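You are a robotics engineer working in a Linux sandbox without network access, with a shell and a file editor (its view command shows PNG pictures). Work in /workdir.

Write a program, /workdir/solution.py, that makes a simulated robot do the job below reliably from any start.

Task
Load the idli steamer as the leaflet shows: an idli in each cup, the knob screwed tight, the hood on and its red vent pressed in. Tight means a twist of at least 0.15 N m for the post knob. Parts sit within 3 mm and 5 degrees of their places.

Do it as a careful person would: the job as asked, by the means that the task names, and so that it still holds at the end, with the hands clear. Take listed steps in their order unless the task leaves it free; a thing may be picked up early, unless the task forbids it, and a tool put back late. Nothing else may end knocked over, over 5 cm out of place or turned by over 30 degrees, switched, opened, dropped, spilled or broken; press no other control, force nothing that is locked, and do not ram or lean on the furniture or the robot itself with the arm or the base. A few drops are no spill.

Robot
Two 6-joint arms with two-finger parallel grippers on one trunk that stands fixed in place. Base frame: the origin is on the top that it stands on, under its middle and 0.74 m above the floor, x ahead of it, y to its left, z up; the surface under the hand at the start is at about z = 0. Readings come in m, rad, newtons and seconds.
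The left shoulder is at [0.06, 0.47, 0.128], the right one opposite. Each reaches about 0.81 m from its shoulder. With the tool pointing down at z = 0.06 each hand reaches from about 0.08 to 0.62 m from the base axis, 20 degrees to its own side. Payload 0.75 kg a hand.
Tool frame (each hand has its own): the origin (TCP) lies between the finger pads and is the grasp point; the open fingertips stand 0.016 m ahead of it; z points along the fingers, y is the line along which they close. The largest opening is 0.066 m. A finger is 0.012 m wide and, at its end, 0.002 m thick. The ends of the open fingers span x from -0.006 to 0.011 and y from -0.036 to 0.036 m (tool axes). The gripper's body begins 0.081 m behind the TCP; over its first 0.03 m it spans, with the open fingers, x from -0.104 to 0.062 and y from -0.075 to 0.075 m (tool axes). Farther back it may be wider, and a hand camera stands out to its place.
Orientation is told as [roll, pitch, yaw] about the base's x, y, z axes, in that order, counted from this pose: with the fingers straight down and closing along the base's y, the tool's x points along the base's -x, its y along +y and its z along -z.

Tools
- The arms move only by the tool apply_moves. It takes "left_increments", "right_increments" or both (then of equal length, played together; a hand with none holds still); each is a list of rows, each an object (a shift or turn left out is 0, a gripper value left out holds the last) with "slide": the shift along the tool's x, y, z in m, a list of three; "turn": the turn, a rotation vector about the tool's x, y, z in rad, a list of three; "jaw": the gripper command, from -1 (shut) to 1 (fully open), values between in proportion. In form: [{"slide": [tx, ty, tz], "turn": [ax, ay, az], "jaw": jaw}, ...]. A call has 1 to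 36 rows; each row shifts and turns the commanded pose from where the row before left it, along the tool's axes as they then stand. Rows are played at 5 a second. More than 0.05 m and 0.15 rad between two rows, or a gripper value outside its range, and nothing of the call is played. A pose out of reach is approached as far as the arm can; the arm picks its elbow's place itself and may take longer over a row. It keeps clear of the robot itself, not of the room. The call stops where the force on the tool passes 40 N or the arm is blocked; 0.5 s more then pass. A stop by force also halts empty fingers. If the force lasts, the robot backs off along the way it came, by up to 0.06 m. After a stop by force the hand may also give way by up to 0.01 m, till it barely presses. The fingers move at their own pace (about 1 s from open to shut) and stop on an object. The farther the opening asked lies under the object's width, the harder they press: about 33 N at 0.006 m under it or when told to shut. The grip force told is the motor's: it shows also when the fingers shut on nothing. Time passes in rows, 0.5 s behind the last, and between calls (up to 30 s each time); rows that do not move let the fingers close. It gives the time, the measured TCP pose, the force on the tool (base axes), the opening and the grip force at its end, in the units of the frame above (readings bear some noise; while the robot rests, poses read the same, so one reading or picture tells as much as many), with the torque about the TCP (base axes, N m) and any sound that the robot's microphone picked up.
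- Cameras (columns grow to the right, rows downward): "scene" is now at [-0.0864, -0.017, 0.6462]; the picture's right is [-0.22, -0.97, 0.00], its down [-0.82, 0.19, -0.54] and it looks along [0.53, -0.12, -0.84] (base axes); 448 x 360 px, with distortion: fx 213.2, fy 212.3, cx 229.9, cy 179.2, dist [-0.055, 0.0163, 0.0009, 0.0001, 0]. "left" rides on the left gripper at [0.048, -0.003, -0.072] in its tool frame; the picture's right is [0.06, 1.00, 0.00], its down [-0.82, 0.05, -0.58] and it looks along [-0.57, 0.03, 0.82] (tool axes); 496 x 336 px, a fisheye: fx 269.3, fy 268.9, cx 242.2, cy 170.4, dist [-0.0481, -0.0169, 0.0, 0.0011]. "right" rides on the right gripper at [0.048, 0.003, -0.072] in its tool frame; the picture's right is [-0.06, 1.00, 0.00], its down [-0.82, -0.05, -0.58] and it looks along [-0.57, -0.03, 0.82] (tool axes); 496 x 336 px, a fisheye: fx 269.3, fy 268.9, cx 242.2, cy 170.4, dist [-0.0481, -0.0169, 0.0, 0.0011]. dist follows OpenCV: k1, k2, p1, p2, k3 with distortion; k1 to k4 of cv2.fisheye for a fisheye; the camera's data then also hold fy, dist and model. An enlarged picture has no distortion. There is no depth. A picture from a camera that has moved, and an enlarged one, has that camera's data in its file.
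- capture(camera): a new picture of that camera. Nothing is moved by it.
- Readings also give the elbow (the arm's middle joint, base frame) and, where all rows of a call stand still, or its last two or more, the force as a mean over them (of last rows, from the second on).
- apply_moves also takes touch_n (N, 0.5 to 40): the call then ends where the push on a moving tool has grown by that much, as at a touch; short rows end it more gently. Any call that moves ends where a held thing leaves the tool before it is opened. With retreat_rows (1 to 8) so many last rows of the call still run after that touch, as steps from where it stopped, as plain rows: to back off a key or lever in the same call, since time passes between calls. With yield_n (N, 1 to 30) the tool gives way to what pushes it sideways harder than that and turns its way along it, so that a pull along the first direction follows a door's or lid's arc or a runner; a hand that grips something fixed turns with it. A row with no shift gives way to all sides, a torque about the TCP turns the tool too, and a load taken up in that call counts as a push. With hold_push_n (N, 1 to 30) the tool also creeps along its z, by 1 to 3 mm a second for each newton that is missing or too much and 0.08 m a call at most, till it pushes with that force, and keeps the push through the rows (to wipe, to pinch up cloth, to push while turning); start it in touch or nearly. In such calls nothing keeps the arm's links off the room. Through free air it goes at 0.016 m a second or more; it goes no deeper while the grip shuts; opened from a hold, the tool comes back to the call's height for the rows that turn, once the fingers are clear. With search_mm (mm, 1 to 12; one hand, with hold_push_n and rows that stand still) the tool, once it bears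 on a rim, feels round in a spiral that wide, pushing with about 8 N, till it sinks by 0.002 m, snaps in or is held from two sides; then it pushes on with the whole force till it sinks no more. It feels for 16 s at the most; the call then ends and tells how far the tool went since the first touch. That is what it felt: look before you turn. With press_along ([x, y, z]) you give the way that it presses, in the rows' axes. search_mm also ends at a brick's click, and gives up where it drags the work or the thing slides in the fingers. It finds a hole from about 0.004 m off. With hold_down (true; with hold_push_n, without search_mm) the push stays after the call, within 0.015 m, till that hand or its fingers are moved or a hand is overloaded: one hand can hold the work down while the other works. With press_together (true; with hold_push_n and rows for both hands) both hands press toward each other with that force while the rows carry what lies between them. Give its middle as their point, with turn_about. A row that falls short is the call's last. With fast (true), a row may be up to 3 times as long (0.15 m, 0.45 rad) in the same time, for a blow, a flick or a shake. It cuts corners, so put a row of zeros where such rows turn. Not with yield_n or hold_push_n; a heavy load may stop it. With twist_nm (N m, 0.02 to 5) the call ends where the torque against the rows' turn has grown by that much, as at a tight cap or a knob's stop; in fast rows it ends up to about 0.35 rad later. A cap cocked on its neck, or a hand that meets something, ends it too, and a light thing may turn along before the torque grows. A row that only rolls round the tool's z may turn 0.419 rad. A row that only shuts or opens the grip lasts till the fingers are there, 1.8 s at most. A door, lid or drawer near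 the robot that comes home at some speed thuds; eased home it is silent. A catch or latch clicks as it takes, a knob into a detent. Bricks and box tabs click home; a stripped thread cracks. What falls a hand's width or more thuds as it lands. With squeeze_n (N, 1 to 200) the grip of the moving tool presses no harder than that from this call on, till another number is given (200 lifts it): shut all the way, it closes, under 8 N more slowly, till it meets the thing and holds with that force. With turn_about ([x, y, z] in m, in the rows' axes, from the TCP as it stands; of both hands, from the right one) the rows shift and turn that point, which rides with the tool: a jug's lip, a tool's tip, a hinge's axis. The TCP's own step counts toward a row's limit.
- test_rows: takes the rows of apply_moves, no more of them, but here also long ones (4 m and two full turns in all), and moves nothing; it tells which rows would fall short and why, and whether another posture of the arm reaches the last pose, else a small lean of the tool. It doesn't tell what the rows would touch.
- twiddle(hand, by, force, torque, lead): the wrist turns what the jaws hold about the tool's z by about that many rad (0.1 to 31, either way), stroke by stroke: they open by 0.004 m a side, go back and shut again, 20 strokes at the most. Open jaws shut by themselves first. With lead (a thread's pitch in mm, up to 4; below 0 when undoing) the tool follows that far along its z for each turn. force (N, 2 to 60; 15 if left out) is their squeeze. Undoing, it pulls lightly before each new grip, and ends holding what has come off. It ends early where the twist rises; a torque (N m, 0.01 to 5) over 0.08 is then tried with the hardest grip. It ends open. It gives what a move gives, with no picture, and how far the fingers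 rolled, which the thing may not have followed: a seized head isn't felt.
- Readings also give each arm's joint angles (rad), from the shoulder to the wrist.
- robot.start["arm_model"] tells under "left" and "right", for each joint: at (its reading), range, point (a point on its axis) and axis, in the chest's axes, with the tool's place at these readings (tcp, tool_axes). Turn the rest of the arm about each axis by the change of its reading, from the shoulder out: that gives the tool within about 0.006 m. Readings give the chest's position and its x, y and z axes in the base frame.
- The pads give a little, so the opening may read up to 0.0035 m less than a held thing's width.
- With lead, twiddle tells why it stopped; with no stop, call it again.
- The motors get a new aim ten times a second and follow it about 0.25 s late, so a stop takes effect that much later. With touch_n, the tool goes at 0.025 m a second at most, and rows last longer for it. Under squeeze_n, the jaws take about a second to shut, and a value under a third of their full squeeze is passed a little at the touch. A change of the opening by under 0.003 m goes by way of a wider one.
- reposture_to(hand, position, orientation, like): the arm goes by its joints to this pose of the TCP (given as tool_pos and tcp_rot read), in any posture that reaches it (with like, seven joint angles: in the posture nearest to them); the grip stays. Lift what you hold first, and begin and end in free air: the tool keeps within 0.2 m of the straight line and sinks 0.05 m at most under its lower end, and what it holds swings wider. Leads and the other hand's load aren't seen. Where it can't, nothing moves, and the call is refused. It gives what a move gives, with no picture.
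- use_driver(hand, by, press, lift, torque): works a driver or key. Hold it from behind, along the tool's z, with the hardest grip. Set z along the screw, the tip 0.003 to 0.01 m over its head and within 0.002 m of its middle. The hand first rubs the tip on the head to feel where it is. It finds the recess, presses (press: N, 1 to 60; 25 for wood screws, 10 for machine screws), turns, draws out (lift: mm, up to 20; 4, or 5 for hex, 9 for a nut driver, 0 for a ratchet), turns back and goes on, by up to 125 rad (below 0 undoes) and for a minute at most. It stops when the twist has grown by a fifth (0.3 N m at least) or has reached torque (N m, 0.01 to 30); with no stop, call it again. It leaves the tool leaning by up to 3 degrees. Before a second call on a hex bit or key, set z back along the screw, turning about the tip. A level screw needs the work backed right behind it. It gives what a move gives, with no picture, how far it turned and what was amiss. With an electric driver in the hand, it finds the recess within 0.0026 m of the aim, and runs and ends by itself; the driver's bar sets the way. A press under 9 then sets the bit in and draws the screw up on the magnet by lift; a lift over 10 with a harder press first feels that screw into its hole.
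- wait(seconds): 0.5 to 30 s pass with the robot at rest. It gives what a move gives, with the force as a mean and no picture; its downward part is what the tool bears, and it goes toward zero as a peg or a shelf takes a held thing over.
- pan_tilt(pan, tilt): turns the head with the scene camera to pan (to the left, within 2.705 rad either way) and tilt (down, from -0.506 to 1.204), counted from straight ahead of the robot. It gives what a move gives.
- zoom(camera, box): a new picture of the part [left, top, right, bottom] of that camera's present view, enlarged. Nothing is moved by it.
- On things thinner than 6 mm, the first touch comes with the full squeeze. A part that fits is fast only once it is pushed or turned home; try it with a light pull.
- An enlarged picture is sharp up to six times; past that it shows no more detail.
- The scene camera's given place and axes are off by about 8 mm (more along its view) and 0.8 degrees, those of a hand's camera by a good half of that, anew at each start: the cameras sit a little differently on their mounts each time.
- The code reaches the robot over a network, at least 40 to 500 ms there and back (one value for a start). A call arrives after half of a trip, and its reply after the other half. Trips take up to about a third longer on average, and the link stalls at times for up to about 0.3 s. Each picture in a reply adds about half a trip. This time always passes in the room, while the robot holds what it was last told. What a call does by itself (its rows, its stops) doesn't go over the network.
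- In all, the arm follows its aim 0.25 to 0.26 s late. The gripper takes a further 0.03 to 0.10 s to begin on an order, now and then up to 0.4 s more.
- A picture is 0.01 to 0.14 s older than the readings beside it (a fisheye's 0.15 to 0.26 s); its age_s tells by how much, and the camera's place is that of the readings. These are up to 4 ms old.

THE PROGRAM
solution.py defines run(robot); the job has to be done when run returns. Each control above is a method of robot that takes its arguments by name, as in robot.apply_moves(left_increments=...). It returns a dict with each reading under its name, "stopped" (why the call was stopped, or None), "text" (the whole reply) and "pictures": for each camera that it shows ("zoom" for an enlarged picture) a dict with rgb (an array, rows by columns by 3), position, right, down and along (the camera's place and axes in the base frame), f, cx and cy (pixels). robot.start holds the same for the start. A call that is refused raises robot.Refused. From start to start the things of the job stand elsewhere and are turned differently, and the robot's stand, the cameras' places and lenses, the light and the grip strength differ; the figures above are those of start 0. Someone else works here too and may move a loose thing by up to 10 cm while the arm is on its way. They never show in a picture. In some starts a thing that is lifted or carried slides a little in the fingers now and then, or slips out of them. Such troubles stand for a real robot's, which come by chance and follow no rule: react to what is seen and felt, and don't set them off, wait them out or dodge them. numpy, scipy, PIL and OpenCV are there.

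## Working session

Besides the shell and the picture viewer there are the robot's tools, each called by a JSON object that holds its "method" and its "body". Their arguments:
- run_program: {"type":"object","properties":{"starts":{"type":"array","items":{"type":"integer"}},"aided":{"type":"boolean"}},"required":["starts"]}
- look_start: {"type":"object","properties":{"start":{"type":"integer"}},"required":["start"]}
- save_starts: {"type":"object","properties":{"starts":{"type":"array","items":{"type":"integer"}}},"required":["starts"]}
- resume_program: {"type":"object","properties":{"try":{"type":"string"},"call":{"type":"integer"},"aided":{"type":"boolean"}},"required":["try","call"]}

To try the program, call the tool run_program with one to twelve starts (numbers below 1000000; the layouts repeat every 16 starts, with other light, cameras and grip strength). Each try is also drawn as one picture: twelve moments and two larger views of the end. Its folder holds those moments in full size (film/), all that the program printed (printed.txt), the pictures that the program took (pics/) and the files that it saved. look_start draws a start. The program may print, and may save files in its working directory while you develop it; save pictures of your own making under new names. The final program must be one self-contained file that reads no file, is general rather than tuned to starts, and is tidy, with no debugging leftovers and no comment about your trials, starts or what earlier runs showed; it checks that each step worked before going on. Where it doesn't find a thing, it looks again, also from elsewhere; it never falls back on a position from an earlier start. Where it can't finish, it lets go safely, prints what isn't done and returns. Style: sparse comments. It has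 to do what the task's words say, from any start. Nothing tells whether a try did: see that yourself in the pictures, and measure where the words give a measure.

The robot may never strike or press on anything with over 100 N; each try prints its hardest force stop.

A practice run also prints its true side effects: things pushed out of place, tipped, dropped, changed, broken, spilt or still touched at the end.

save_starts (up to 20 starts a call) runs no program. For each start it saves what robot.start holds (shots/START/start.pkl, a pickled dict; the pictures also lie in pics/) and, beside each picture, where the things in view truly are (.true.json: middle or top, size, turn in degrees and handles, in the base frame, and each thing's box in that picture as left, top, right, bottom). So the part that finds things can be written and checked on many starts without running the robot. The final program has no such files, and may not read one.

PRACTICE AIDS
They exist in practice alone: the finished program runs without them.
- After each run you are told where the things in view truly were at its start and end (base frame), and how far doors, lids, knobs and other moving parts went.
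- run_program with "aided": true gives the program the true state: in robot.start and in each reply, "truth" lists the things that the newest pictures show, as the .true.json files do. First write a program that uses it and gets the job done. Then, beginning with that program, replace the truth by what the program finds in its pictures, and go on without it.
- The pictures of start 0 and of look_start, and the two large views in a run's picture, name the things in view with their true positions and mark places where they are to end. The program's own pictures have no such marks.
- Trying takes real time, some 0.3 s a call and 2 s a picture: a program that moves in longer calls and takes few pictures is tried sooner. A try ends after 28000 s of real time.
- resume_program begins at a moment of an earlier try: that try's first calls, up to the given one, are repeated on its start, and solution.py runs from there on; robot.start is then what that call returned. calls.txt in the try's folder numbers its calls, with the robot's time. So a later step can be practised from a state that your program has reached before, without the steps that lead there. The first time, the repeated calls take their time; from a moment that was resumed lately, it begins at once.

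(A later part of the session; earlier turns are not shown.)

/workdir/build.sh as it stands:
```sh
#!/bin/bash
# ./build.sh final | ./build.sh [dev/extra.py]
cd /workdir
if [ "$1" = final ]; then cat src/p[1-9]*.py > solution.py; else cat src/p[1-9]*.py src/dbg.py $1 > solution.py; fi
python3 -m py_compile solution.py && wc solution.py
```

```bash
cd /workdir && cat src/p7_work.py
```

```text
# ------------------------------------------------------- taking and putting

YAWS = rad(np.arange(0, 360, 7.5))
THIRDS = THIRD * np.arange(3)
SQUEEZE = {CAKE: 10, MOULD: 200, KNOB: 200, VENT: 200, HOOD: 200}
HOVER = {CAKE: .05, MOULD: .085, KNOB: .05, VENT: .05, HOOD: .06}
SPIRAL = np.vstack([np.zeros(3), .002 * circle(6), .004 * circle(10)])
SLIDES = [EYE, shift(0, 0, .006), shift(0, 0, -.006), shift(.006), shift(-.006), shift(0, 0, .012)]
SWINGS = list(turn('y', np.outer([.15, .3, .45, .6, .8], [1, -1]).ravel()))
CLEARING = np.array([.25, -.08, 0])


def up(height, T):
    return shift(0, 0, height) @ T


def back(T, way):
    return T @ shift(0, 0, -way)


def opening(kind, spare):
    return min(kind.width + spare, OPEN)


def grasps(kind, tilts):
    """Tool poses in the part's own frame, by tilt and yaw."""
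    return back(shift(*kind.middle) @ hand(YAWS, rad(tilts)[:, None]), kind.depth)


def passes(G, way, rise):
    """The poses that a hand goes through at G: drawn back along the fingers, there, and lifted."""
    return np.stack([back(G, way), back(G, way / 2), G, up(rise / 2, G), up(rise, G)], -3)


def best_of(fits):
    """The first fit that is good enough, else the best, where the first has a start."""
    tried = []
    for fit in fits:
        if fit.strength > .85:
            return fit
        tried.append(fit)
    return max(tried, key=lambda fit: fit.strength + .07 * (fit is tried[0]))


class Hands(World):

    def screens(self, thing):
        """What may hide the thing from a hand's camera."""
        return [(t.kind.shape, t.T) for t in self.things if t is not thing and not t.missing and norm(t.place - thing.place) < .2]

    def sight(self, arm, thing, doubt, cam=None):
        """The pose of a thing as the hand's camera sees it, sought within doubt of its known place; or None."""
        kind = thing.kind
        cam = cam or arm.picture(None if kind is DISH else thing.hull(doubt))
        tip = .03 if kind is CAKE or thing.aboard and kind is not DISH else .005
        prior = (.008, .008, .002 if thing.aboard or kind is CAKE else .0012, tip, tip, .1 if kind is MOULD else .001)

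        def guesses():
            if doubt < .01 or thing.aboard:
                yield thing.T
            for _, place in seek(cam, kind, thing.place, doubt, 3) if doubt >= .01 else ():
                guess = shift(*place - thing.place) @ thing.T
                if kind is MOULD and norm(place - thing.place) > .015:
                    guess = guess @ turn('z', wrap(heading(mould_pose(cam, place)) - heading(guess), THIRD))
                yield guess
            if doubt >= .01 and not thing.aboard:
                yield from shift(*np.vstack([np.zeros(3), .007 * circle(5)]).T) @ thing.T

        fit = best_of(Fit([cam], POST if kind is DISH else kind.shape, T, narrowing(cam, put(T, kind.middle), min(doubt, .006)),
                          prior, self.screens(thing), shift(*kind.middle)) for T in guesses())
        return fit.T if fit.good else None

    def look(self, arm, thing, doubt=.025, cam=None):
        """Brings a thing's pose up to date; the whole steamer goes with any part that sits on it."""
        T = self.sight(arm, thing, doubt, cam)
        if T is not None and thing.home:
            self.move_steamer(thing, T)
        elif T is not None:
            thing.T = T
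        return T is not None

    def pick_cost(self, arm, thing, tilts, gone=(), extra=()):
        kind = thing.kind
        poses = thing.T @ grasps(kind, tilts)
        cost = self.space(thing, *gone, extra=extra).cost(arm, passes(poses, HOVER[kind], .03), opening(kind, .013))
        for pose in thing.failed:
            cost += 3 * ramp(norm((poses - pose)[..., :3, :3].reshape(*cost.shape, 9)), 1.2, 0)
        return cost

    def put_cost(self, arm, thing, target, tilts, rise):
        """By tilt and grasp yaw, for the best of the turns that the part may be given at target."""
        kind = thing.kind
        cost = self.space(thing).cost(arm, passes(target @ grasps(kind, tilts), .03, rise), opening(kind, .008))
        if kind is MOULD and target[2, 3] > .01:
            return np.tile(cost.reshape(len(tilts), 3, -1).min(1), 3)
        return cost.min(1, keepdims=True)

    def grasp(self, arm, thing, tilts, later):
        """Shuts the fingers on the thing with the best grasp, given what each would cost later on."""
        kind = thing.kind
        for _ in range(3):
            cost, before = self.pick_cost(arm, thing, tilts) + later, thing.place
            if not np.isfinite(cost).any():
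                raise Trouble('no room to grasp the ' + kind.name)
            grasp = grasps(kind, tilts)[np.unravel_index(cost.argmin(), cost.shape)]
            thing.failed.append(thing.T @ grasp)
            self.go(arm, back(thing.T @ grasp, HOVER[kind]))
            if not self.look(arm, thing):
                thing.missing, thing.aboard = not thing.home, thing.home
                self.phantoms.append((kind, thing.place))
                raise Trouble('the %s is not where it was' % kind.name)
            if norm(thing.place - before) < .01:
                break
            thing.failed.pop()
        goal = thing.T @ grasp
        arm.jaws(opening(kind, .013))
        arm.slide(back(goal, .012))
        arm.slide(goal, speed=.04, free=False)
        if not arm.settle(goal, [0, 0, kind.depth], (.001, .001, .025)) and norm((arm.tool() - goal)[:3, 3]) > .003:
            arm.slide(back(goal, .04), free=False)
            raise Trouble('the fingers did not get round the ' + kind.name)
        arm.jaws(0, squeeze_n=SQUEEZE[kind])
        arm.load, arm.grip = thing, inv(arm.tool()) @ thing.T
        arm.grip[1, 3] -= put(arm.grip, kind.middle)[1]
        self.check_grip(arm)

    def take(self, arm, thing, tilts, later):
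        self.grasp(arm, thing, tilts, later)
        thing.aboard = False
        arm.slide(up(.025, arm.tool()))
        self.look_at_load(arm)
        thing.failed = []

    def check_grip(self, arm):
        thing = arm.load
        thing.T = arm.tool() @ arm.grip
        if abs(arm.width + .001 - thing.kind.width) > .005:
            arm.load, thing.missing, thing.aboard = None, not thing.home, thing.home
            raise Trouble('the %s is not in the fingers' % thing.kind.name)

    def look_at_load(self, arm):
        """Measures how the load lies in the fingers; returns how far it has slid."""
        self.check_grip(arm)
        thing, kind = arm.load, arm.load.kind
        cam, before = arm.picture(thing.hull(.012)), thing.hull()
        prior = (.002 if kind is KNOB else .004, .0007, .004, .015, .04 if kind in (CAKE, KNOB) else .1, .015)

        def fitted(T, doubt):
            return Fit([cam], kind.shape, T, narrowing(cam, put(T, kind.middle), doubt), prior, pivot=inv(T) @ pads)

        pads = arm.tool() @ shift(0, 0, kind.depth)
        slips = [(EYE, .002)] + [(slip, .006) for slip in SLIDES + SWINGS[:2 if kind is CAKE else None]]
        fit = best_of(fitted(pads @ slip @ inv(pads) @ thing.T, doubt) for slip, doubt in slips)
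        if norm(put(fit.T, kind.hull) - put(thing.T, kind.hull)).max() > .003:
            fit = fitted(fit.T, .003)
        if fit.strength < .45:
            raise Trouble('the %s lies badly in the fingers' % kind.name)
        thing.T, arm.grip = fit.T, inv(arm.tool()) @ fit.T
        return norm(thing.hull() - before).max()

    def room(self, arm, target, rise, turns=YAWS):
        """The cost of putting the load at target, for each of the turns about target's axis."""
        poses = target @ turn('z', turns) @ inv(arm.grip)
        return self.space().cost(arm, passes(poses, .03, rise), opening(arm.load.kind, .008))

    def bring(self, arm, target, rise, turns=YAWS):
        """Carries the load to rise above target; returns the best of the turns."""
        cost = self.room(arm, target, rise, turns)
        if not np.isfinite(cost).any():
            raise Trouble('no room to put the %s down' % arm.load.kind.name)
        turned = turn('z', turns[cost.argmin()])
        self.go(arm, up(rise, target @ turned @ inv(arm.grip)))
        if self.look_at_load(arm) > .004 and not np.isfinite(self.room(arm, target @ turned, rise, np.zeros(1))).all():
            raise Trouble('the %s has slid too far in the fingers' % arm.load.kind.name)
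        return turned

    def aim(self, arm, T, slack):
        """Moves the load to T, closely."""
        for _ in range(3):
            arm.slide(T @ inv(arm.grip), speed=.05)
            arm.settle(T @ inv(arm.grip), arm.grip[:3, 3], slack)
            if self.look_at_load(arm) < .0012:
                break

    def lower(self, arm, T, speed=.04):
        """Moves the load toward T, in touch with something; returns how far it stays above."""
        arm.slide(T @ inv(arm.grip), speed=speed, free=False)
        self.check_grip(arm)
        return arm.load.place[2] - T[2, 3]

    def release(self, arm, way=.03):
        thing, arm.load = arm.load, None
        arm.jaws(opening(thing.kind, .008))
        arm.slide(back(arm.tool(), way))

    def set_down(self, arm, spot):
        thing = arm.load
        spot = spot @ self.bring(arm, spot, .03)
        self.lower(arm, up(-.002, spot))
        self.release(arm)
        thing.T = shift(*thing.place[:2]) @ turn('z', heading(thing.T))

    def spots(self, thing):
        """Free places on the table, the handiest first."""
        radius = thing.kind.columns[0, 2] + .028
        places = self.bare[self.bare[:, 2] > radius] * [1, 1, 0]
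        places = places[self.vacant(places, radius, thing) & (places[:, 0] > .1)]
        return shift(*places[np.argsort(norm(places - CLEARING))].T)

    def relay(self, thing, tilts, gone=(), extra=()):
        """Moves a thing to where the right hand can grasp it with one of the tilts, if there is such a place."""
        anyhow = np.arange(-30, 61, 10)
        for arm in sorted(self.arms, key=lambda arm: norm(thing.place - arm.foot[:3, 3]) + .1 * (arm is self.left)):
            pick = self.pick_cost(arm, thing, anyhow)
            for spot in self.spots(thing)[:120 * (pick.min() < 12):3]:
                if self.pick_cost(self.right, Thing(thing.kind, spot), tilts, [thing, *gone], extra).min() < 1.5:
                    later = self.put_cost(arm, thing, spot, anyhow, .03)
                    if later.min() < 1.5 and (pick + later).min() < 14:
                        self.park(self.left if arm is self.right else self.right)
                        self.take(arm, thing, anyhow, later)
                        self.set_down(arm, spot)
                        self.park(self.left)
                        return
```

```bash
cd /workdir && cat src/p8_steps.py
```

```text
# ------------------------------------------------------------------ the job

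ROLL_LIMIT = 2.7
KNOB_SEAT, VENT_SEAT, HOOD_TOP = (COLLAR + 3 * HUB) * MM, .1663, .176
TIGHT = .3
TRIES = 7


class Job(Hands):

    def __init__(self, robot):
        super().__init__(robot)
        self.checked = 0

    def seated(self, kind):
        return [t for t in self.all(kind) if t.home]

    def lacking(self, kind):
        return COUNT[kind] - sum(not t.missing for t in self.all(kind))

    def locate(self, kind):
        """Seeks things that are not accounted for: from the head, then with the hand where the head cannot see."""
        if self.lacking(kind):
            self.survey()
        if self.lacking(kind) and kind is CAKE and self.tiers:
            self.search_mould()
        tall = [t.place * [1, 1, 0] for t in self.all(DISH) + self.all(HOOD, aboard=False)]
        lost = [t.place * [1, 1, 0] for t in self.all(kind) if t.missing]
        for point in lost + [p + .15 * unit(p) for p in tall] + list(grid([.3, -.17, 0], (.12, .3), (.24, .3))):
            if self.lacking(kind) and any(self.view(self.right, point, *way, .26) for way in ((0, -10), (40, 5), (-40, 5), (0, 30))):
                cam = self.right.picture()
                self.mask(cam)
                self.match(kind, cam, [fit for fit in self.detect(cam, kind, point, .16, min(COUNT[kind], 5)) if fit.good])

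    def search_mould(self):
        """An idli that was lost on the way may have fallen on the top mould."""
        cam, mould = self.inspect(), self.tiers[-1]
        taken = np.array([mould.place] + [t.place for t in self.all(CAKE, aboard=True) if t.place[2] > mould.place[2] - .003])
        for idli in [t for t in self.all(CAKE) if t.missing][:1]:
            for _, place in seek(cam, CAKE, mould.place + [0, 0, .007], .07, 2, lambda X: norm((X[:, None] - taken)[..., :2]).min(1) > .03):
                fit = Fit([cam], CAKE.shape, shift(*place), narrowing(cam, place, .006), (.008, .008, .004, .1, .1, .001),
                          self.screens(mould), shift(*CAKE.middle))
                if idli.missing and fit.good and abs(fit.T[2, 3] - place[2]) < .012:
                    idli.T, idli.aboard, idli.missing = fit.T, True, False

    def find(self, kind):
        """The things of a kind that are still to be put; one that lies badly on the steamer comes first."""
        self.locate(kind)
        found = [t for t in self.all(kind) if not t.home and not t.missing]
        if not found:
            raise Trouble('no %s was found' % kind.name)
        return [t for t in found if t.aboard] or found

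    def inspect(self):
        """Measures from above where the steamer stands; returns the picture."""
        arm, dish = self.right, self.one(DISH)
        top = (self.tiers or [dish])[-1]
        for yaw, tilt in ((0, -5), (-40, 5), (30, 15)):
            if self.view(arm, top.place + [0, 0, .02], yaw, tilt, max(.2, .26 - top.place[2])):
                cam = arm.picture(np.vstack([dish.hull(.01), top.hull(.015)]))
                if self.look(arm, top, .025, cam):
                    self.look(arm, dish, .003, cam)
                    return cam
        raise Trouble('the steamer is not where it was')

    def thread(self, arm, seat, top, depth, slack):
        """Lowers the load by depth into or over what it meets at the height top above seat."""
        for offset in SPIRAL:
            there = shift(*offset) @ seat
            self.aim(arm, up(top + .0025, there), slack)
            if self.lower(arm, up(top - depth, there), speed=.02) < depth / 2:
                return there
            self.lower(arm, up(top + .006, there))
            self.look_at_load(arm)
        raise Trouble('the %s does not go on' % arm.load.kind.name)

    def full_stack(self):
        """Stand-ins for the steamer when it is loaded."""
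        top = up((COLLAR + 2 * HUB) * MM, self.one(DISH).T)
        return [Thing(MOULD, top)] + [Thing(CAKE, top @ shift(*(cup + [0, 0, CUP_FLOOR]) * MM)) for cup in CUPS]

    def make_room(self):
        """The knob and the vent are moved now if the loaded steamer would be in the way of taking them."""
        gone, extra = self.all(MOULD, aboard=False) + self.all(CAKE, aboard=False), self.full_stack()
        for kind, tilts in ((KNOB, np.zeros(1)), (VENT, np.arange(0, 31, 10))):
            self.locate(kind)
            for thing in self.all(kind, aboard=False):
                if not thing.missing and self.pick_cost(self.right, thing, tilts, gone, extra).min() > 4:
                    self.relay(thing, tilts, gone, extra)
            gone, extra = gone + self.all(KNOB) + self.all(HOOD), extra + [Thing(HOOD, up(LEDGE * MM, self.one(DISH).T))]

    def stack_mould(self):
        arm, dish, tilts = self.right, self.one(DISH), np.arange(35, 56, 5)
        if self.tiers:
            self.survey()
        self.make_room()
        height = (COLLAR + HUB * len(self.tiers)) * MM
        top = STUD_TOP * MM - height
        mould = min(self.find(MOULD), key=lambda t: norm(t.place - SHOULDER['right']))
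        later = self.put_cost(arm, mould, up(height, dish.T), tilts, top + .015)
        if norm(mould.place - SHOULDER['right']) > .735 or not (self.pick_cost(arm, mould, tilts) + later).min() < later.min() + 3:
            self.relay(mould, tilts)
        self.inspect()
        self.take(arm, mould, tilts, later)
        seat = up(height, dish.T)
        seat = seat @ self.bring(arm, seat, top + .015, THIRDS)
        self.check_steamer()
        seat = self.thread(arm, seat, top, .012, (.0006, .001, .012))
        if self.lower(arm, up(-.002, seat)) > .005 and self.lower(arm, up(-.012, seat)) > .015:
            self.lower(arm, up(top + .01, seat))
            raise Trouble('the mould does not go down the post')
        mould.T, mould.aboard, mould.home = seat, True, True
        self.tiers.append(mould)
        self.release(arm, .06)
        self.look(arm, mould, .007)

    def cups(self):
        return [upright(self.tiers[-1].T @ shift(*(cup + [0, 0, CUP_FLOOR]) * MM)) for cup in CUPS]

    def fill_cup(self):
        arm, mould, tilts = self.right, self.tiers[-1], np.arange(-25, 26, 5)
        loose = self.find(CAKE)
        plans = {i: self.put_cost(arm, loose[0], cup, tilts, .035) for i, cup in enumerate(self.cups())
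                 if all(norm(t.place - cup[:3, 3]) > .02 for t in self.seated(CAKE))}
        order = sorted(plans, key=lambda i: -min(plans[i].min(), 50) + 99 * np.isinf(plans[i].min()))
        later = plans[order[0]]
        # Those that the growing stack will hem in go first.
        costs = [(self.pick_cost(arm, t, tilts) + later).min() - min(self.pick_cost(arm, t, tilts[::2], extra=self.full_stack()).min(), 8)
                 for t in loose]
        idli = loose[np.argmin(costs)]
        if not np.isfinite(min(costs)):
            self.relay(idli, tilts[[later.argmin()]])
        self.take(arm, idli, tilts, later)

        def cup(index, off):
            return shift(*off * unit((self.cups()[index][:3, 3] - mould.place) * [1, 1, 0])) @ self.cups()[index]

        index = next((i for i in order if np.isfinite(self.room(arm, cup(i, .006), .035)).any()), order[0])
        turned = self.bring(arm, cup(index, .006), .035)
        if not self.look(arm, mould, .007):
            self.check_steamer()
        arm.slide(up(.008, cup(index, .004)) @ turned @ inv(arm.grip))
        self.aim(arm, up(.002, cup(index, .0005)) @ turned, (.0008, .001, .04))
        idli.T, idli.aboard = cup(index, 0), True
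        self.release(arm, .04)
        cam = arm.picture()
        self.look(arm, mould, .004, cam)
        self.check_cup(idli, cam, .004)

    def check_cup(self, idli, cam, slack):
        T = self.sight(self.right, idli, .006, cam)
        idli.home = T is None or norm(put(T, CAKE.middle)[:2] - put(idli.T, CAKE.middle)[:2]) < slack
        if not idli.home:
            idli.T = T
            raise Trouble('an idli does not sit in its cup')
        rgb, seen = cam.read(cam.project(put(idli.T, circle(12) * .012 + CAKE.middle)))
        if T is None and (tint(rgb, 'orange') * seen).mean() > .8:
            idli.home, idli.aboard, idli.missing = False, False, True
            raise Trouble('a cup is empty')

    def check_tier(self):
        """Looks at the full mould from above."""
        cam, mould = self.inspect(), self.tiers[-1]
        for idli in self.seated(CAKE):
            if idli.place[2] > mould.place[2] - .003:
                self.check_cup(idli, cam, .003)
        self.checked = len(self.tiers)

    def set_knob(self):
        arm, knob, tilts = self.right, self.find(KNOB)[0], np.zeros(1)
        dish = self.one(DISH)
        later = self.put_cost(arm, knob, up(STUD_TOP * MM, dish.T), tilts, .035)
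        if not (self.pick_cost(arm, knob, tilts) + later).min() < 12:
            self.relay(knob, tilts)
        self.take(arm, knob, tilts, later)
        turned = self.bring(arm, up(STUD_TOP * MM, dish.T), .035)
        if not self.look(arm, self.tiers[-1], .007):
            self.check_steamer()
        seat = up(STUD_TOP * MM, dish.T) @ turned
        self.aim(arm, up(.003, seat), (.0005, .001, .012))
        self.lower(arm, up(-.004, seat), speed=.015)
        knob.aboard = True

    def stroke(self, arm):
        """Turns the knob as far as the wrist goes, bearing down so that the dish stays; False where the twist rose."""
        while arm.q[5] < ROLL_LIMIT - .1:
            arm.press(13)
            if not arm.roll(min(ROLL_LIMIT - arm.q[5], 2.1), .06, twist_nm=.13):
                return False
        return True

    def tighten(self, arm):
        """Turns on in small steps; returns the twist that was reached."""
        arm.press(10)
        level, felt = arm.tool()[2, 3], [0, 0, 0]
        while len(felt) < 25 and np.mean(felt[-3:]) < TIGHT and arm.tool()[2, 3] > level - .003 and arm.roll(.03, .04):
            felt.append(arm.reply['right_moment'][2])
        return np.mean(felt[-3:])

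    def regrip(self, arm, knob):
        if arm.load:
            arm.press(0)
            arm.load = None
            arm.jaws(.054)
        else:
            cost = self.pick_cost(arm, knob, np.zeros(1))[0]
            above = up(.05, upright(knob.T) @ grasps(KNOB, np.zeros(1))[0, cost.argmin()])
            self.go(arm, above)
            arm.jaws(.054)
            if self.look(arm, knob, .012):
                arm.slide(shift(*put(knob.T, KNOB.middle) - put(above, [0, 0, KNOB.depth])) @ above)
        arm.roll(-ROLL_LIMIT - arm.q[5], .4)
        T = self.sight(arm, knob, .005)
        if T is None:
            knob.aboard, knob.missing = False, True
            raise Trouble('the knob is not to be seen on the post')
        dish = self.one(DISH)
        self.move_steamer(dish, shift(*(T - dish.T)[:2, 3]) @ dish.T)
        knob.T = upright(T)
        goal = shift(*put(T, KNOB.middle)) @ turn('z', heading(arm.tool() @ DOWN)) @ DOWN @ shift(-.001, 0, -KNOB.depth - .001)
        arm.settle(goal, [0, 0, KNOB.depth], (.001, .0015, .025))
        arm.jaws(0, squeeze_n=SQUEEZE[KNOB])
        arm.load, arm.grip = knob, inv(arm.tool()) @ knob.T
        self.check_grip(arm)

    def screw_knob(self):
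        arm, knob, dish = self.right, self.one(KNOB), self.one(DISH)
        snug, felt = not arm.load, 0
        for _ in range(14):
            if snug or arm.q[5] > ROLL_LIMIT - .1:
                self.regrip(arm, knob)
            height = knob.place[2] - dish.place[2]
            if snug:
                felt = self.tighten(arm)
            snug = felt > TIGHT / 2 if snug else not self.stroke(arm)
            self.check_grip(arm)
            if felt >= TIGHT:
                break
        arm.press(0)
        self.release(arm, .04)
        knob.T = up(height, dish.T)
        if felt < TIGHT or height > KNOB_SEAT + .004:
            raise Trouble('the knob does not come tight on the mould')
        knob.T, knob.home = up(KNOB_SEAT, dish.T), True

    def put_hood(self):
        arm, dish, tilts, rise = self.right, self.one(DISH), np.arange(40, 61, 5), .175
        self.survey()
        self.make_room()
        hood = self.find(HOOD)[0]
        later = self.put_cost(arm, hood, up(LEDGE * MM, dish.T), tilts, rise)
        if not hood.aboard:
            if not (self.pick_cost(arm, hood, tilts) + later).min() < later.min() + 8:
                self.relay(hood, tilts)
            self.inspect()
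        self.take(arm, hood, tilts, later)
        seat = up(LEDGE * MM, dish.T)
        seat = seat @ self.bring(arm, seat, rise)
        self.check_steamer()
        self.aim(arm, up(.03, seat), (.001, .002, .01))
        seat = self.thread(arm, seat, .009, .01, (.0006, .001, .01))
        hood.aboard = True
        self.release(arm, .06)
        self.look(arm, hood, .007)
        off = put(hood.T, HOOD.middle) - put(seat, HOOD.middle)
        if norm(off[:2]) > .004 or off[2] > .003:
            raise Trouble('the hood does not sit in the dish')
        hood.T, hood.home = shift(*off) @ seat, True

    def press_vent(self):
        arm, vent, hood, tilts = self.right, self.find(VENT)[0], self.one(HOOD), np.arange(0, 31, 10)
        later = self.put_cost(arm, vent, up(HOOD_TOP, hood.T), tilts, .03)
        if not (self.pick_cost(arm, vent, tilts) + later).min() < 12:
            self.relay(vent, tilts)
        self.take(arm, vent, tilts, later)
        turned = self.bring(arm, up(HOOD_TOP, hood.T), .03)
        if not self.look(arm, hood, .007):
            self.check_steamer()
        arm.heard = []
        self.thread(arm, up(VENT_SEAT, hood.T) @ turned, HOOD_TOP - VENT_SEAT, .0075, (.0005, .001, .015))
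        vent.aboard = True
        self.release(arm, .04)
        if not self.look(arm, vent, .005) or norm(vent.place - put(hood.T, [0, 0, VENT_SEAT])) > .006:
            raise Trouble('the vent is not in the hood')
        self.push(arm, put(vent.T, [0, 0, VENT.rings[-1, 1]]))
        if arm.heard[-1:] != ['snap']:
            raise Trouble('the vent did not snap in')
        vent.home = True

    def push(self, arm, point):
        """Presses down on the point with the shut fingertips till something snaps."""
        tips = np.array([[-.002, 0, .016], [.008, 0, .016]])
        T = arm.tool()
        corners = put(T, tips)
        T = shift(*point - [*corners.mean(0)[:2], corners[:, 2].min()]) @ T
        arm.jaws(0, squeeze_n=SQUEEZE[CAKE])
        arm.slide(up(.012, T))
        arm.slide(up(.001, T), speed=.03, free=False)
        for force in (10, 16, 22, 28):
            if 'snap' not in arm.heard:
                arm.press(force)
        arm.press(0)
        arm.slide(up(.04, arm.tool()))

    def put_aside(self, arm):
        """Frees the hand: the load is left on the steamer if it is there, else set down on the table."""
        self.check_grip(arm)
        if arm.load.aboard:
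            arm.press(0)
            return self.release(arm, .04)
        for spot in self.spots(arm.load)[:150:3]:
            if self.room(arm, spot, .03).min() < 4:
                return self.set_down(arm, spot)
        raise Trouble('there is no free place for the ' + arm.load.kind.name)

    def recover(self):
        for arm in self.arms:
            if arm.load:
                self.put_aside(arm)
            arm.jaws(OPEN)
        if self.calibrated:
            self.survey()

    def remaining(self):
        """The steps that are still to be done, in their order."""
        tiers, idlis, knob = len(self.tiers), len(self.seated(CAKE)), self.one(KNOB)
        steps = [] if self.calibrated else [self.calibrate]
        for tier in range(1, 4):
            steps += [self.stack_mould] * (tiers < tier) + [self.fill_cup] * min(3, 3 * tier - idlis)
            steps += [self.check_tier] * (self.checked < tier)
        steps += [self.set_knob] * (not (knob and knob.aboard))
        return steps + [s for s, kind in ((self.screw_knob, KNOB), (self.put_hood, HOOD), (self.press_vent, VENT)) if not self.seated(kind)]

    def attempt(self, action):
        try:
            action()
        except (Trouble, self.robot.Refused, ValueError, ArithmeticError, LookupError) as trouble:
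            print('%s: %s' % (action.__name__.replace('_', ' '), trouble))
            return False
        return True


def run(robot):
    job = Job(robot)
    fewest, failures = np.inf, 0
    while job.remaining() and failures < TRIES:
        if len(job.remaining()) < fewest:
            fewest, failures = len(job.remaining()), 0
        if not job.attempt(job.remaining()[0]):
            failures += 1
            any(job.attempt(job.recover) for _ in range(4))
    for arm in job.arms:
        job.attempt(lambda: job.park(arm))
    if job.remaining():
        print('Not done:', ', '.join(action.__name__.replace('_', ' ') for action in job.remaining()))
```

```bash
cd /workdir && cat src/dbg.py; cat dev/dry.py; cat dev/fin.py
```

```text
# ==== dev instrumentation (not in the final file)
import time, traceback, functools, os
LOG=open('dbg.txt','w'); ST=dict(t=0,depth=0,n=0,truth=[],job=None,t0=time.time())
np.set_printoptions(linewidth=220,suppress=True,precision=1)
def log(*a): print('%6.1f'%ST['t'],' '*ST['depth'],*a,file=LOG,flush=True)
def show(cam,fits=(),g=.75):
    im=(255*(np.clip(cam.rgb[...,::-1],0,255)/255.)**g).astype(np.uint8)
    for f in fits:
        for c,X,n,goal,w,rim in f.marks:
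            if c is not cam: continue
            uv=cam.project(put(f.T,X))
            for u,r,k in zip(uv,((uv-goal)*n).sum(1),w):
                cv2.circle(im,tuple(int(x) for x in u*8),9,(255,0,255) if k==0 else (255,255,0) if abs(r)<1.5 else (0,0,255),-1,cv2.LINE_AA,3)
    return im
import pickle
REC=dict(calls=[],fits=[],truth=[])
_read=Arm.read
def read(self,reply):
    _read(self,reply)
    if hasattr(self,'command'): REC['calls'].append(dict(call=ST.get('call'),t=ST['t'],side=self.side,q=self.q.copy(),command=self.command.copy(),bias=self.bias.copy(),F=reply[self.side+'_ft_force'],M=reply[self.side+'_moment'],width=self.width,load=self.load and self.load.kind.name,who=[f.name for f in traceback.extract_stack() if f.name!='g'][-7:-1]))
Arm.read=read
_picture=Arm.picture
def picture(self,points=None):
    cam=_picture(self,points); cam.meta=dict(call=ST.get('call'),last=ST.get('last'),side=self.side,tool=self.tool(),width=self.width,pose=cam.pose); return cam
Arm.picture=picture
_fit=Fit.__init__
def fit_init(self,cams,shape,T,*a,**k):
    _fit(self,cams,shape,T,*a,**k)
    import sys
    who=sys._getframe(1).f_code.co_name
    fr=sys._getframe(1)
    while who in ('<listcomp>','<genexpr>','best_of','fitted'): fr=fr.f_back; who=fr.f_code.co_name
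    if who in ('detect','study','find_post','find_fingers') or ST.get('quiet'): return
    ST['n']+=1; name='f%03d_%s'%(ST['n'],who.strip('<>'))
    os.makedirs('fits',exist_ok=True); cv2.imwrite('fits/%s.jpg'%name,show(cams[0],[self]))
    d=gap(inv(T)@self.T)
    REC['fits'].append(dict(name=name,meta=getattr(cams[0],'meta',None),kind=([x.name for x in (DISH,MOULD,CAKE,KNOB,VENT,HOOD) if x.shape is shape]+['post'])[0],guess=T,T=self.T,share=self.share))
    log(name,shape.colour,'share %.2f/%.2f n %d'%(self.share,self.strength,self.count),'at',self.T[:3,3]*1000,'moved',(self.T-T)[:3,3]*1000,'lean %.1f turned %.1f'%(np.degrees(lean(self.T)),np.degrees(d[5])))
Fit.__init__=fit_init
def name_of(a):
    return a.kind.name+str((a.place*1000).round()) if isinstance(a,Thing) else a.side if isinstance(a,Arm) else str((a[:3,3]*1000).round(1)) if getattr(a,'shape',0)==(4,4) else ''
def traced(cls,name,after=None):
    f=getattr(cls,name)
    @functools.wraps(f)
    def g(self,*a,**k):
        if after is None: log('>',name,*[name_of(x) for x in a])
        ST['depth']+=1
        try: r=f(self,*a,**k)
        except Trouble as e:
            if not getattr(e,'seen',0): log('!! TROUBLE',e); e.seen=1
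            raise
        finally: ST['depth']-=1
        if after: log(name,after(self,r,*a,**k))
        return r
    setattr(cls,name,g)
def force(arm): return 'F %s w %.1f'%(np.array(arm.reply[arm.side+'_ft_force']),arm.width*1000)
def off(arm,T): return 'off %s %s'%((arm.tool()@arm.grip-T)[:3,3]*1000,np.degrees(gap(arm.tool()@arm.grip@inv(T))[3:]))
def pose(T): return 'at %s yaw %.0f tilt %.0f'%(T[:3,3]*1000,np.degrees(np.arctan2(-T[0,1],T[1,1])),np.degrees(np.arctan2(-T[2,0],-T[2,2])))
for n in [n for c in (Job,Hands) for n in vars(c) if n in 'stack_mould fill_cup check_tier set_knob screw_knob put_hood press_vent recover take relay set_down inspect thread put_aside push search_mould'.split()]+['calibrate','survey']: traced(Job,n)
traced(Job,'aim',lambda s,r,arm,T,*a,**k: off(arm,T)+' '+force(arm))
traced(Job,'lower',lambda s,r,arm,T,*a,**k: 'to %.1f '%(T[2,3]*1000)+off(arm,T)+' '+force(arm))
traced(Job,'go',lambda s,r,arm,T,*a,**k: arm.side+' '+pose(T)+' off %s'%((arm.tool()-T)[:3,3]*1000))
traced(Job,'look_at_load',lambda s,r,arm,*a,**k: 'slid %.1f middle in tool %s rot %s '%(r*1000,put(arm.grip,arm.load.kind.middle)*1000,np.degrees(np.arctan2(arm.grip[:2,2],-arm.grip[2,2])))+force(arm))
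def tr(*names): return str([(t['centre'],t['yaw'])+((t['tilt'],) if t['tilt'] else ()) for n in names for t in ST['truth'] if t['name']==n])
def wrist(a): return 'q6 %.2f Mz %.2f '%(a.q[5],a.reply[a.side+'_moment'][2])+force(a)+' tcp %s '%(a.tool()[:3,3]*1000)+tr('steamer dish','post knob')
traced(Arm,'press',lambda s,r,*a,**k: '%s '%a+wrist(s))
traced(Arm,'roll',lambda s,r,*a,**k: wrist(s))
def rel():
    d=[t for t in ST['truth'] if t['name']=='steamer dish']
    return d and str([((t['yaw']-d[0]['yaw']+60)%120-60,t['tilt']) for t in sorted(ST['truth'],key=lambda t:t['centre'][2]) if t['name']=='idli mould' and t['centre'][2]>.03])
_inspect=Job.inspect
def inspect(self):
    r=_inspect(self); d=self.one(DISH)
    log('  steamer',d.place*1000,'yaw %.1f'%np.degrees(wrap(heading(d.T)-np.pi/2,THIRD)),'top askew',[round(float(np.degrees(wrap(heading(t.T)-heading(d.T),THIRD))),1) for t in self.tiers[-1:]],'true',tr('steamer dish'),rel()); return r
Job.inspect=inspect
_detect=Job.detect
def detect(self,cam,kind,middle,half,count):
    r=_detect(self,cam,kind,middle,half,count)
    if kind is DISH or len(r)<count-1: log('  detect',kind.name,len(r),'of',count,[(f.T[:2,3]*1000,round(f.share,2)) for f in r[:1]])
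    return r
Job.detect=detect
KINDS={k.name:k for k in (DISH,MOULD,CAKE,KNOB,VENT,HOOD)}
class Saver(pickle.Pickler):
    def persistent_id(s,o): return o.name if isinstance(o,Kind) else 'robot' if isinstance(o,Spy) else 'class '+o.__name__ if isinstance(o,type) and o in (Job,Arm,Thing,Cam) else None
def snapshot(job):
    n=ST.get('call',0); os.makedirs('snap',exist_ok=True); log('snapshot',n)
    Saver(open('snap/%d.pkl'%n,'wb')).dump((job,job.robot.start,ST['t']))
def restore(robot,run,call):
    class Loader(pickle.Unpickler):
        def persistent_load(s,p): return robot if p=='robot' else globals()[p[6:]] if p.startswith('class ') else KINDS[p]
    job,robot.start,ST['t']=Loader(open('/workdir/runs/%s/snap/%d.pkl'%(run,call),'rb')).load(); ST['call']=call
    return job
_attempt=Job.attempt
def attempt(self,action):
    snapshot(self)
    def loud():
        try: action()
        except Trouble: raise
        except Exception: log('!! EXC',traceback.format_exc()); raise
    loud.__name__=action.__name__
    return _attempt(self,loud)
Job.attempt=attempt
class Spy:
    def __init__(s,r): s.r=r; s.start=r.start; s.Refused=r.Refused
    def __getattr__(s,name):
        f=getattr(s.r,name)
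        def g(**k):
            r=f(**k); ST['t']=r.get('time_s',ST['t'])
            if r.get('truth'): ST['truth']=r['truth']
            extra=[l for l in r['text'].split('\n') if not l.startswith(('left_','right_','time_s','chest','head pan'))] if name not in('capture','zoom','pan_tilt') else []
            extra=[l for l in extra if not l.startswith('Played')]
            ST['call']=ST.get('call',0)+1; ST['last']=name
            extra=[l for l in extra if l.strip() and not l.startswith(('stopped: no','truth')) and 'joints allow' not in l]
            if extra or r.get('stopped'): log('  ##',name,r.get('stopped'),'|'.join(extra)[:300])
            if r.get('truth'): REC['truth'].append((ST['call'],r['truth']))
            return r
        return g
_run=run
def run(robot):
    try: DEV(Spy(robot))
    except Exception: log(traceback.format_exc()); print('EXC',traceback.format_exc()[-300:])
    try: log('TRUTH',tr('steamer dish','idli mould','idli','post knob','steamer hood','steam vent'))
    except Exception: pass
    pickle.dump(REC,open('rec.pkl','wb'))
    log('end; real %.0f s'%(time.time()-ST['t0']))
DEV=_run
"""Dry run of the plan on saved layouts: perception stubbed by the truth."""
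import sys,os,pickle,json,glob,types,time
sys.path[:0]=['/workdir','/workdir/dev']; os.makedirs('/workdir/tmp/dry'+sys.argv[1],exist_ok=True); os.chdir('/workdir/tmp/dry'+sys.argv[1])
exec(''.join(open(f).read() for f in sorted(glob.glob('/workdir/src/p[1-9]*.py'))+['/workdir/src/dbg.py']))
import fake
S=types.SimpleNamespace(**globals())
NAMES={'steamer dish':DISH,'idli mould':MOULD,'idli':CAKE,'post knob':KNOB,'steam vent':VENT,'steamer hood':HOOD}
LX=[.565,.545,.545,.515,.59,.59,.535,.555,.565,.525,.585,.515,.52,.59,.555,.52]
LY=[-.2,-.14,-.06,-.04,-.07,-.11,-.06,-.07,-.1,-.05,-.11,-.05,-.04,-.1,-.07,-.06]
def dry(s):
    f=fake.Fake(s,S); job=Job(f); f.calls=0; worst=[9,None]
    def calibrate():
        for c in ('scene','left','right'):
            for t in json.load(open(f'/workdir/shots/{s}/pics/000_{c}.true.json'))['things']:
                k=NAMES[t['name']]; T=shift(*t['centre'][:2],max(t['foot_top_z'][0],0))@turn('z',rad(t['yaw']+90))@shift(.0049 if k is MOULD else 0)
                if not any(norm(T[:3,3]-U.place)<.005 for U in job.things): job.things.append(Thing(k,T))
        job.leaflets=[(LX[s],LY[s]-.4,LY[s]),(LX[s],.27,.8)]; job.pad=0; job.marks=[1]; job.calibrated=True
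        P=grid([.25,-.03,0],(.2,.27),.021); job.bare=np.c_[P[:,:2],P[:,0]*0+.2]
        for a in job.arms: f.T[a.side]=PARK[a.side].copy()
        for a in job.arms: a.read(f.reply()); a.command=a.q.copy()
    job.calibrate=calibrate
    def survey():
        for a in job.arms: job.park(a)
        for t in job.things: t.missing=False
    job.survey=survey
    job.sight=lambda arm,thing,*a,**k: thing.T
    job.look_at_load=lambda arm: job.check_grip(arm) or 0.
    for name in ('check_steamer',): setattr(job,name,lambda *a,**k: True)
    move=f.apply_moves
    def apply_moves(**k):
        f.calls+=1; r=move(**k); ST['t']=f.t
        for a in job.arms:
            if f.w[a.side]<.001:
                near=min(job.things,key=lambda t:norm(put(t.T,t.kind.middle)-put(f.T[a.side],[0,0,t.kind.depth]))); f.w[a.side]=near.kind.width-.001
        return f.reply()
    f.apply_moves=apply_moves
    def twiddle(**k): f.w['right']=.036; return dict(f.reply(),stopped='twist')
    f.twiddle=twiddle; t0=time.time(); out='ok'
    try:
        def screw():
            k=job.one(KNOB); job.release(job.right); k.T=up(KNOB_SEAT,job.one(DISH).T); k.home=True
        job.screw_knob=screw
        while job.remaining():
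            action=job.remaining()[0]
            if action.__name__=='press_vent': job.right.press=lambda f: job.right.heard.append('snap')
            action()
        job.park(job.right)
    except Trouble as e: out='%s: %s'%(action.__name__,e)
    print(s,out,'robot %.0f s, %d calls, cpu %.0f s'%(f.t,f.calls,time.time()-t0),flush=True)
SLIDING*=0
for s in map(int,sys.argv[2:]): log('=====',s); dry(s)
"""fin.py run...: how the parts sit at the end, from the truth of an aided run."""
import pickle,sys,numpy as np
for run in sys.argv[1:]:
    R=pickle.load(open('/workdir/runs/%s/rec.pkl'%run,'rb')); best=None
    full=[(c,tr) for c,tr in R['truth'] if any(t['name']=='steamer dish' for t in tr)]
    n=lambda tr: sum(t['name']=='idli' and t['centre'][2]>.03 for t in tr)
    c,tr=max(full[-25:],key=lambda x:(n(x[1]),x[0]))
    d=[t for t in tr if t['name']=='steamer dish'][0]; o=np.array(d['centre'][:2]); out=[]
    for name in ('idli mould','idli','post knob','steamer hood','steam vent'):
        row=[]
        for t in sorted([t for t in tr if t['name']==name],key=lambda t:t['centre'][2]):
            p=np.array(t['centre'][:2])-o; yaw=np.radians(d['yaw']+90)
            if name=='idli':
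                cups=[-.0429*np.array([np.cos(yaw+k*2*np.pi/3),np.sin(yaw+k*2*np.pi/3)]) for k in range(3)]; e=min(np.linalg.norm(p-q) for q in cups)
            elif name=='idli mould':
                y=np.radians(t['yaw']+90); e=np.linalg.norm(p+.0059*np.array([np.cos(y),np.sin(y)]))
            else: e=np.linalg.norm(p)
            row.append('%.1f'%(e*1000)+('/t%d'%t['tilt'] if t['tilt']>1 else '')+('/y%d'%((t['yaw']-d['yaw']+60)%120-60) if name=='idli mould' else '')+('/z%d'%(t['centre'][2]*1000) if name not in('idli','idli mould') else ''))
        out.append(name.split()[-1]+' '+' '.join(row))
    print(run,c,' | '.join(out))
```

```bash
cd /workdir && cp -r src tmp/src_v4 && ./build.sh && (OMP_NUM_THREADS=1 timeout 550 python3 dev/dry.py a 0 1 2 3 4 5 6 7 > tmp/dry_a.txt 2>&1 & OMP_NUM_THREADS=1 timeout 550 python3 dev/dry.py b 8 9 10 11 12 13 14 15 > tmp/dry_b.txt 2>&1; wait); tail -n 12 tmp/dry_a.txt tmp/dry_b.txt
```

```text
 1847 11615 94548 solution.py
==> tmp/dry_a.txt <==
0 ok robot 390 s, 184 calls, cpu 13 s
1 ok robot 413 s, 197 calls, cpu 14 s
2 ok robot 428 s, 197 calls, cpu 12 s
3 ok robot 458 s, 208 calls, cpu 10 s
4 ok robot 450 s, 209 calls, cpu 10 s
5 ok robot 432 s, 198 calls, cpu 12 s
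6 ok robot 425 s, 198 calls, cpu 14 s
7 ok robot 422 s, 197 calls, cpu 15 s

==> tmp/dry_b.txt <==
8 ok robot 428 s, 198 calls, cpu 13 s
9 ok robot 444 s, 207 calls, cpu 12 s
10 ok robot 432 s, 197 calls, cpu 12 s
11 ok robot 426 s, 196 calls, cpu 10 s
12 ok robot 418 s, 196 calls, cpu 12 s
13 ok robot 426 s, 198 calls, cpu 13 s
14 ok robot 422 s, 196 calls, cpu 12 s
15 ok robot 427 s, 197 calls, cpu 13 s
```

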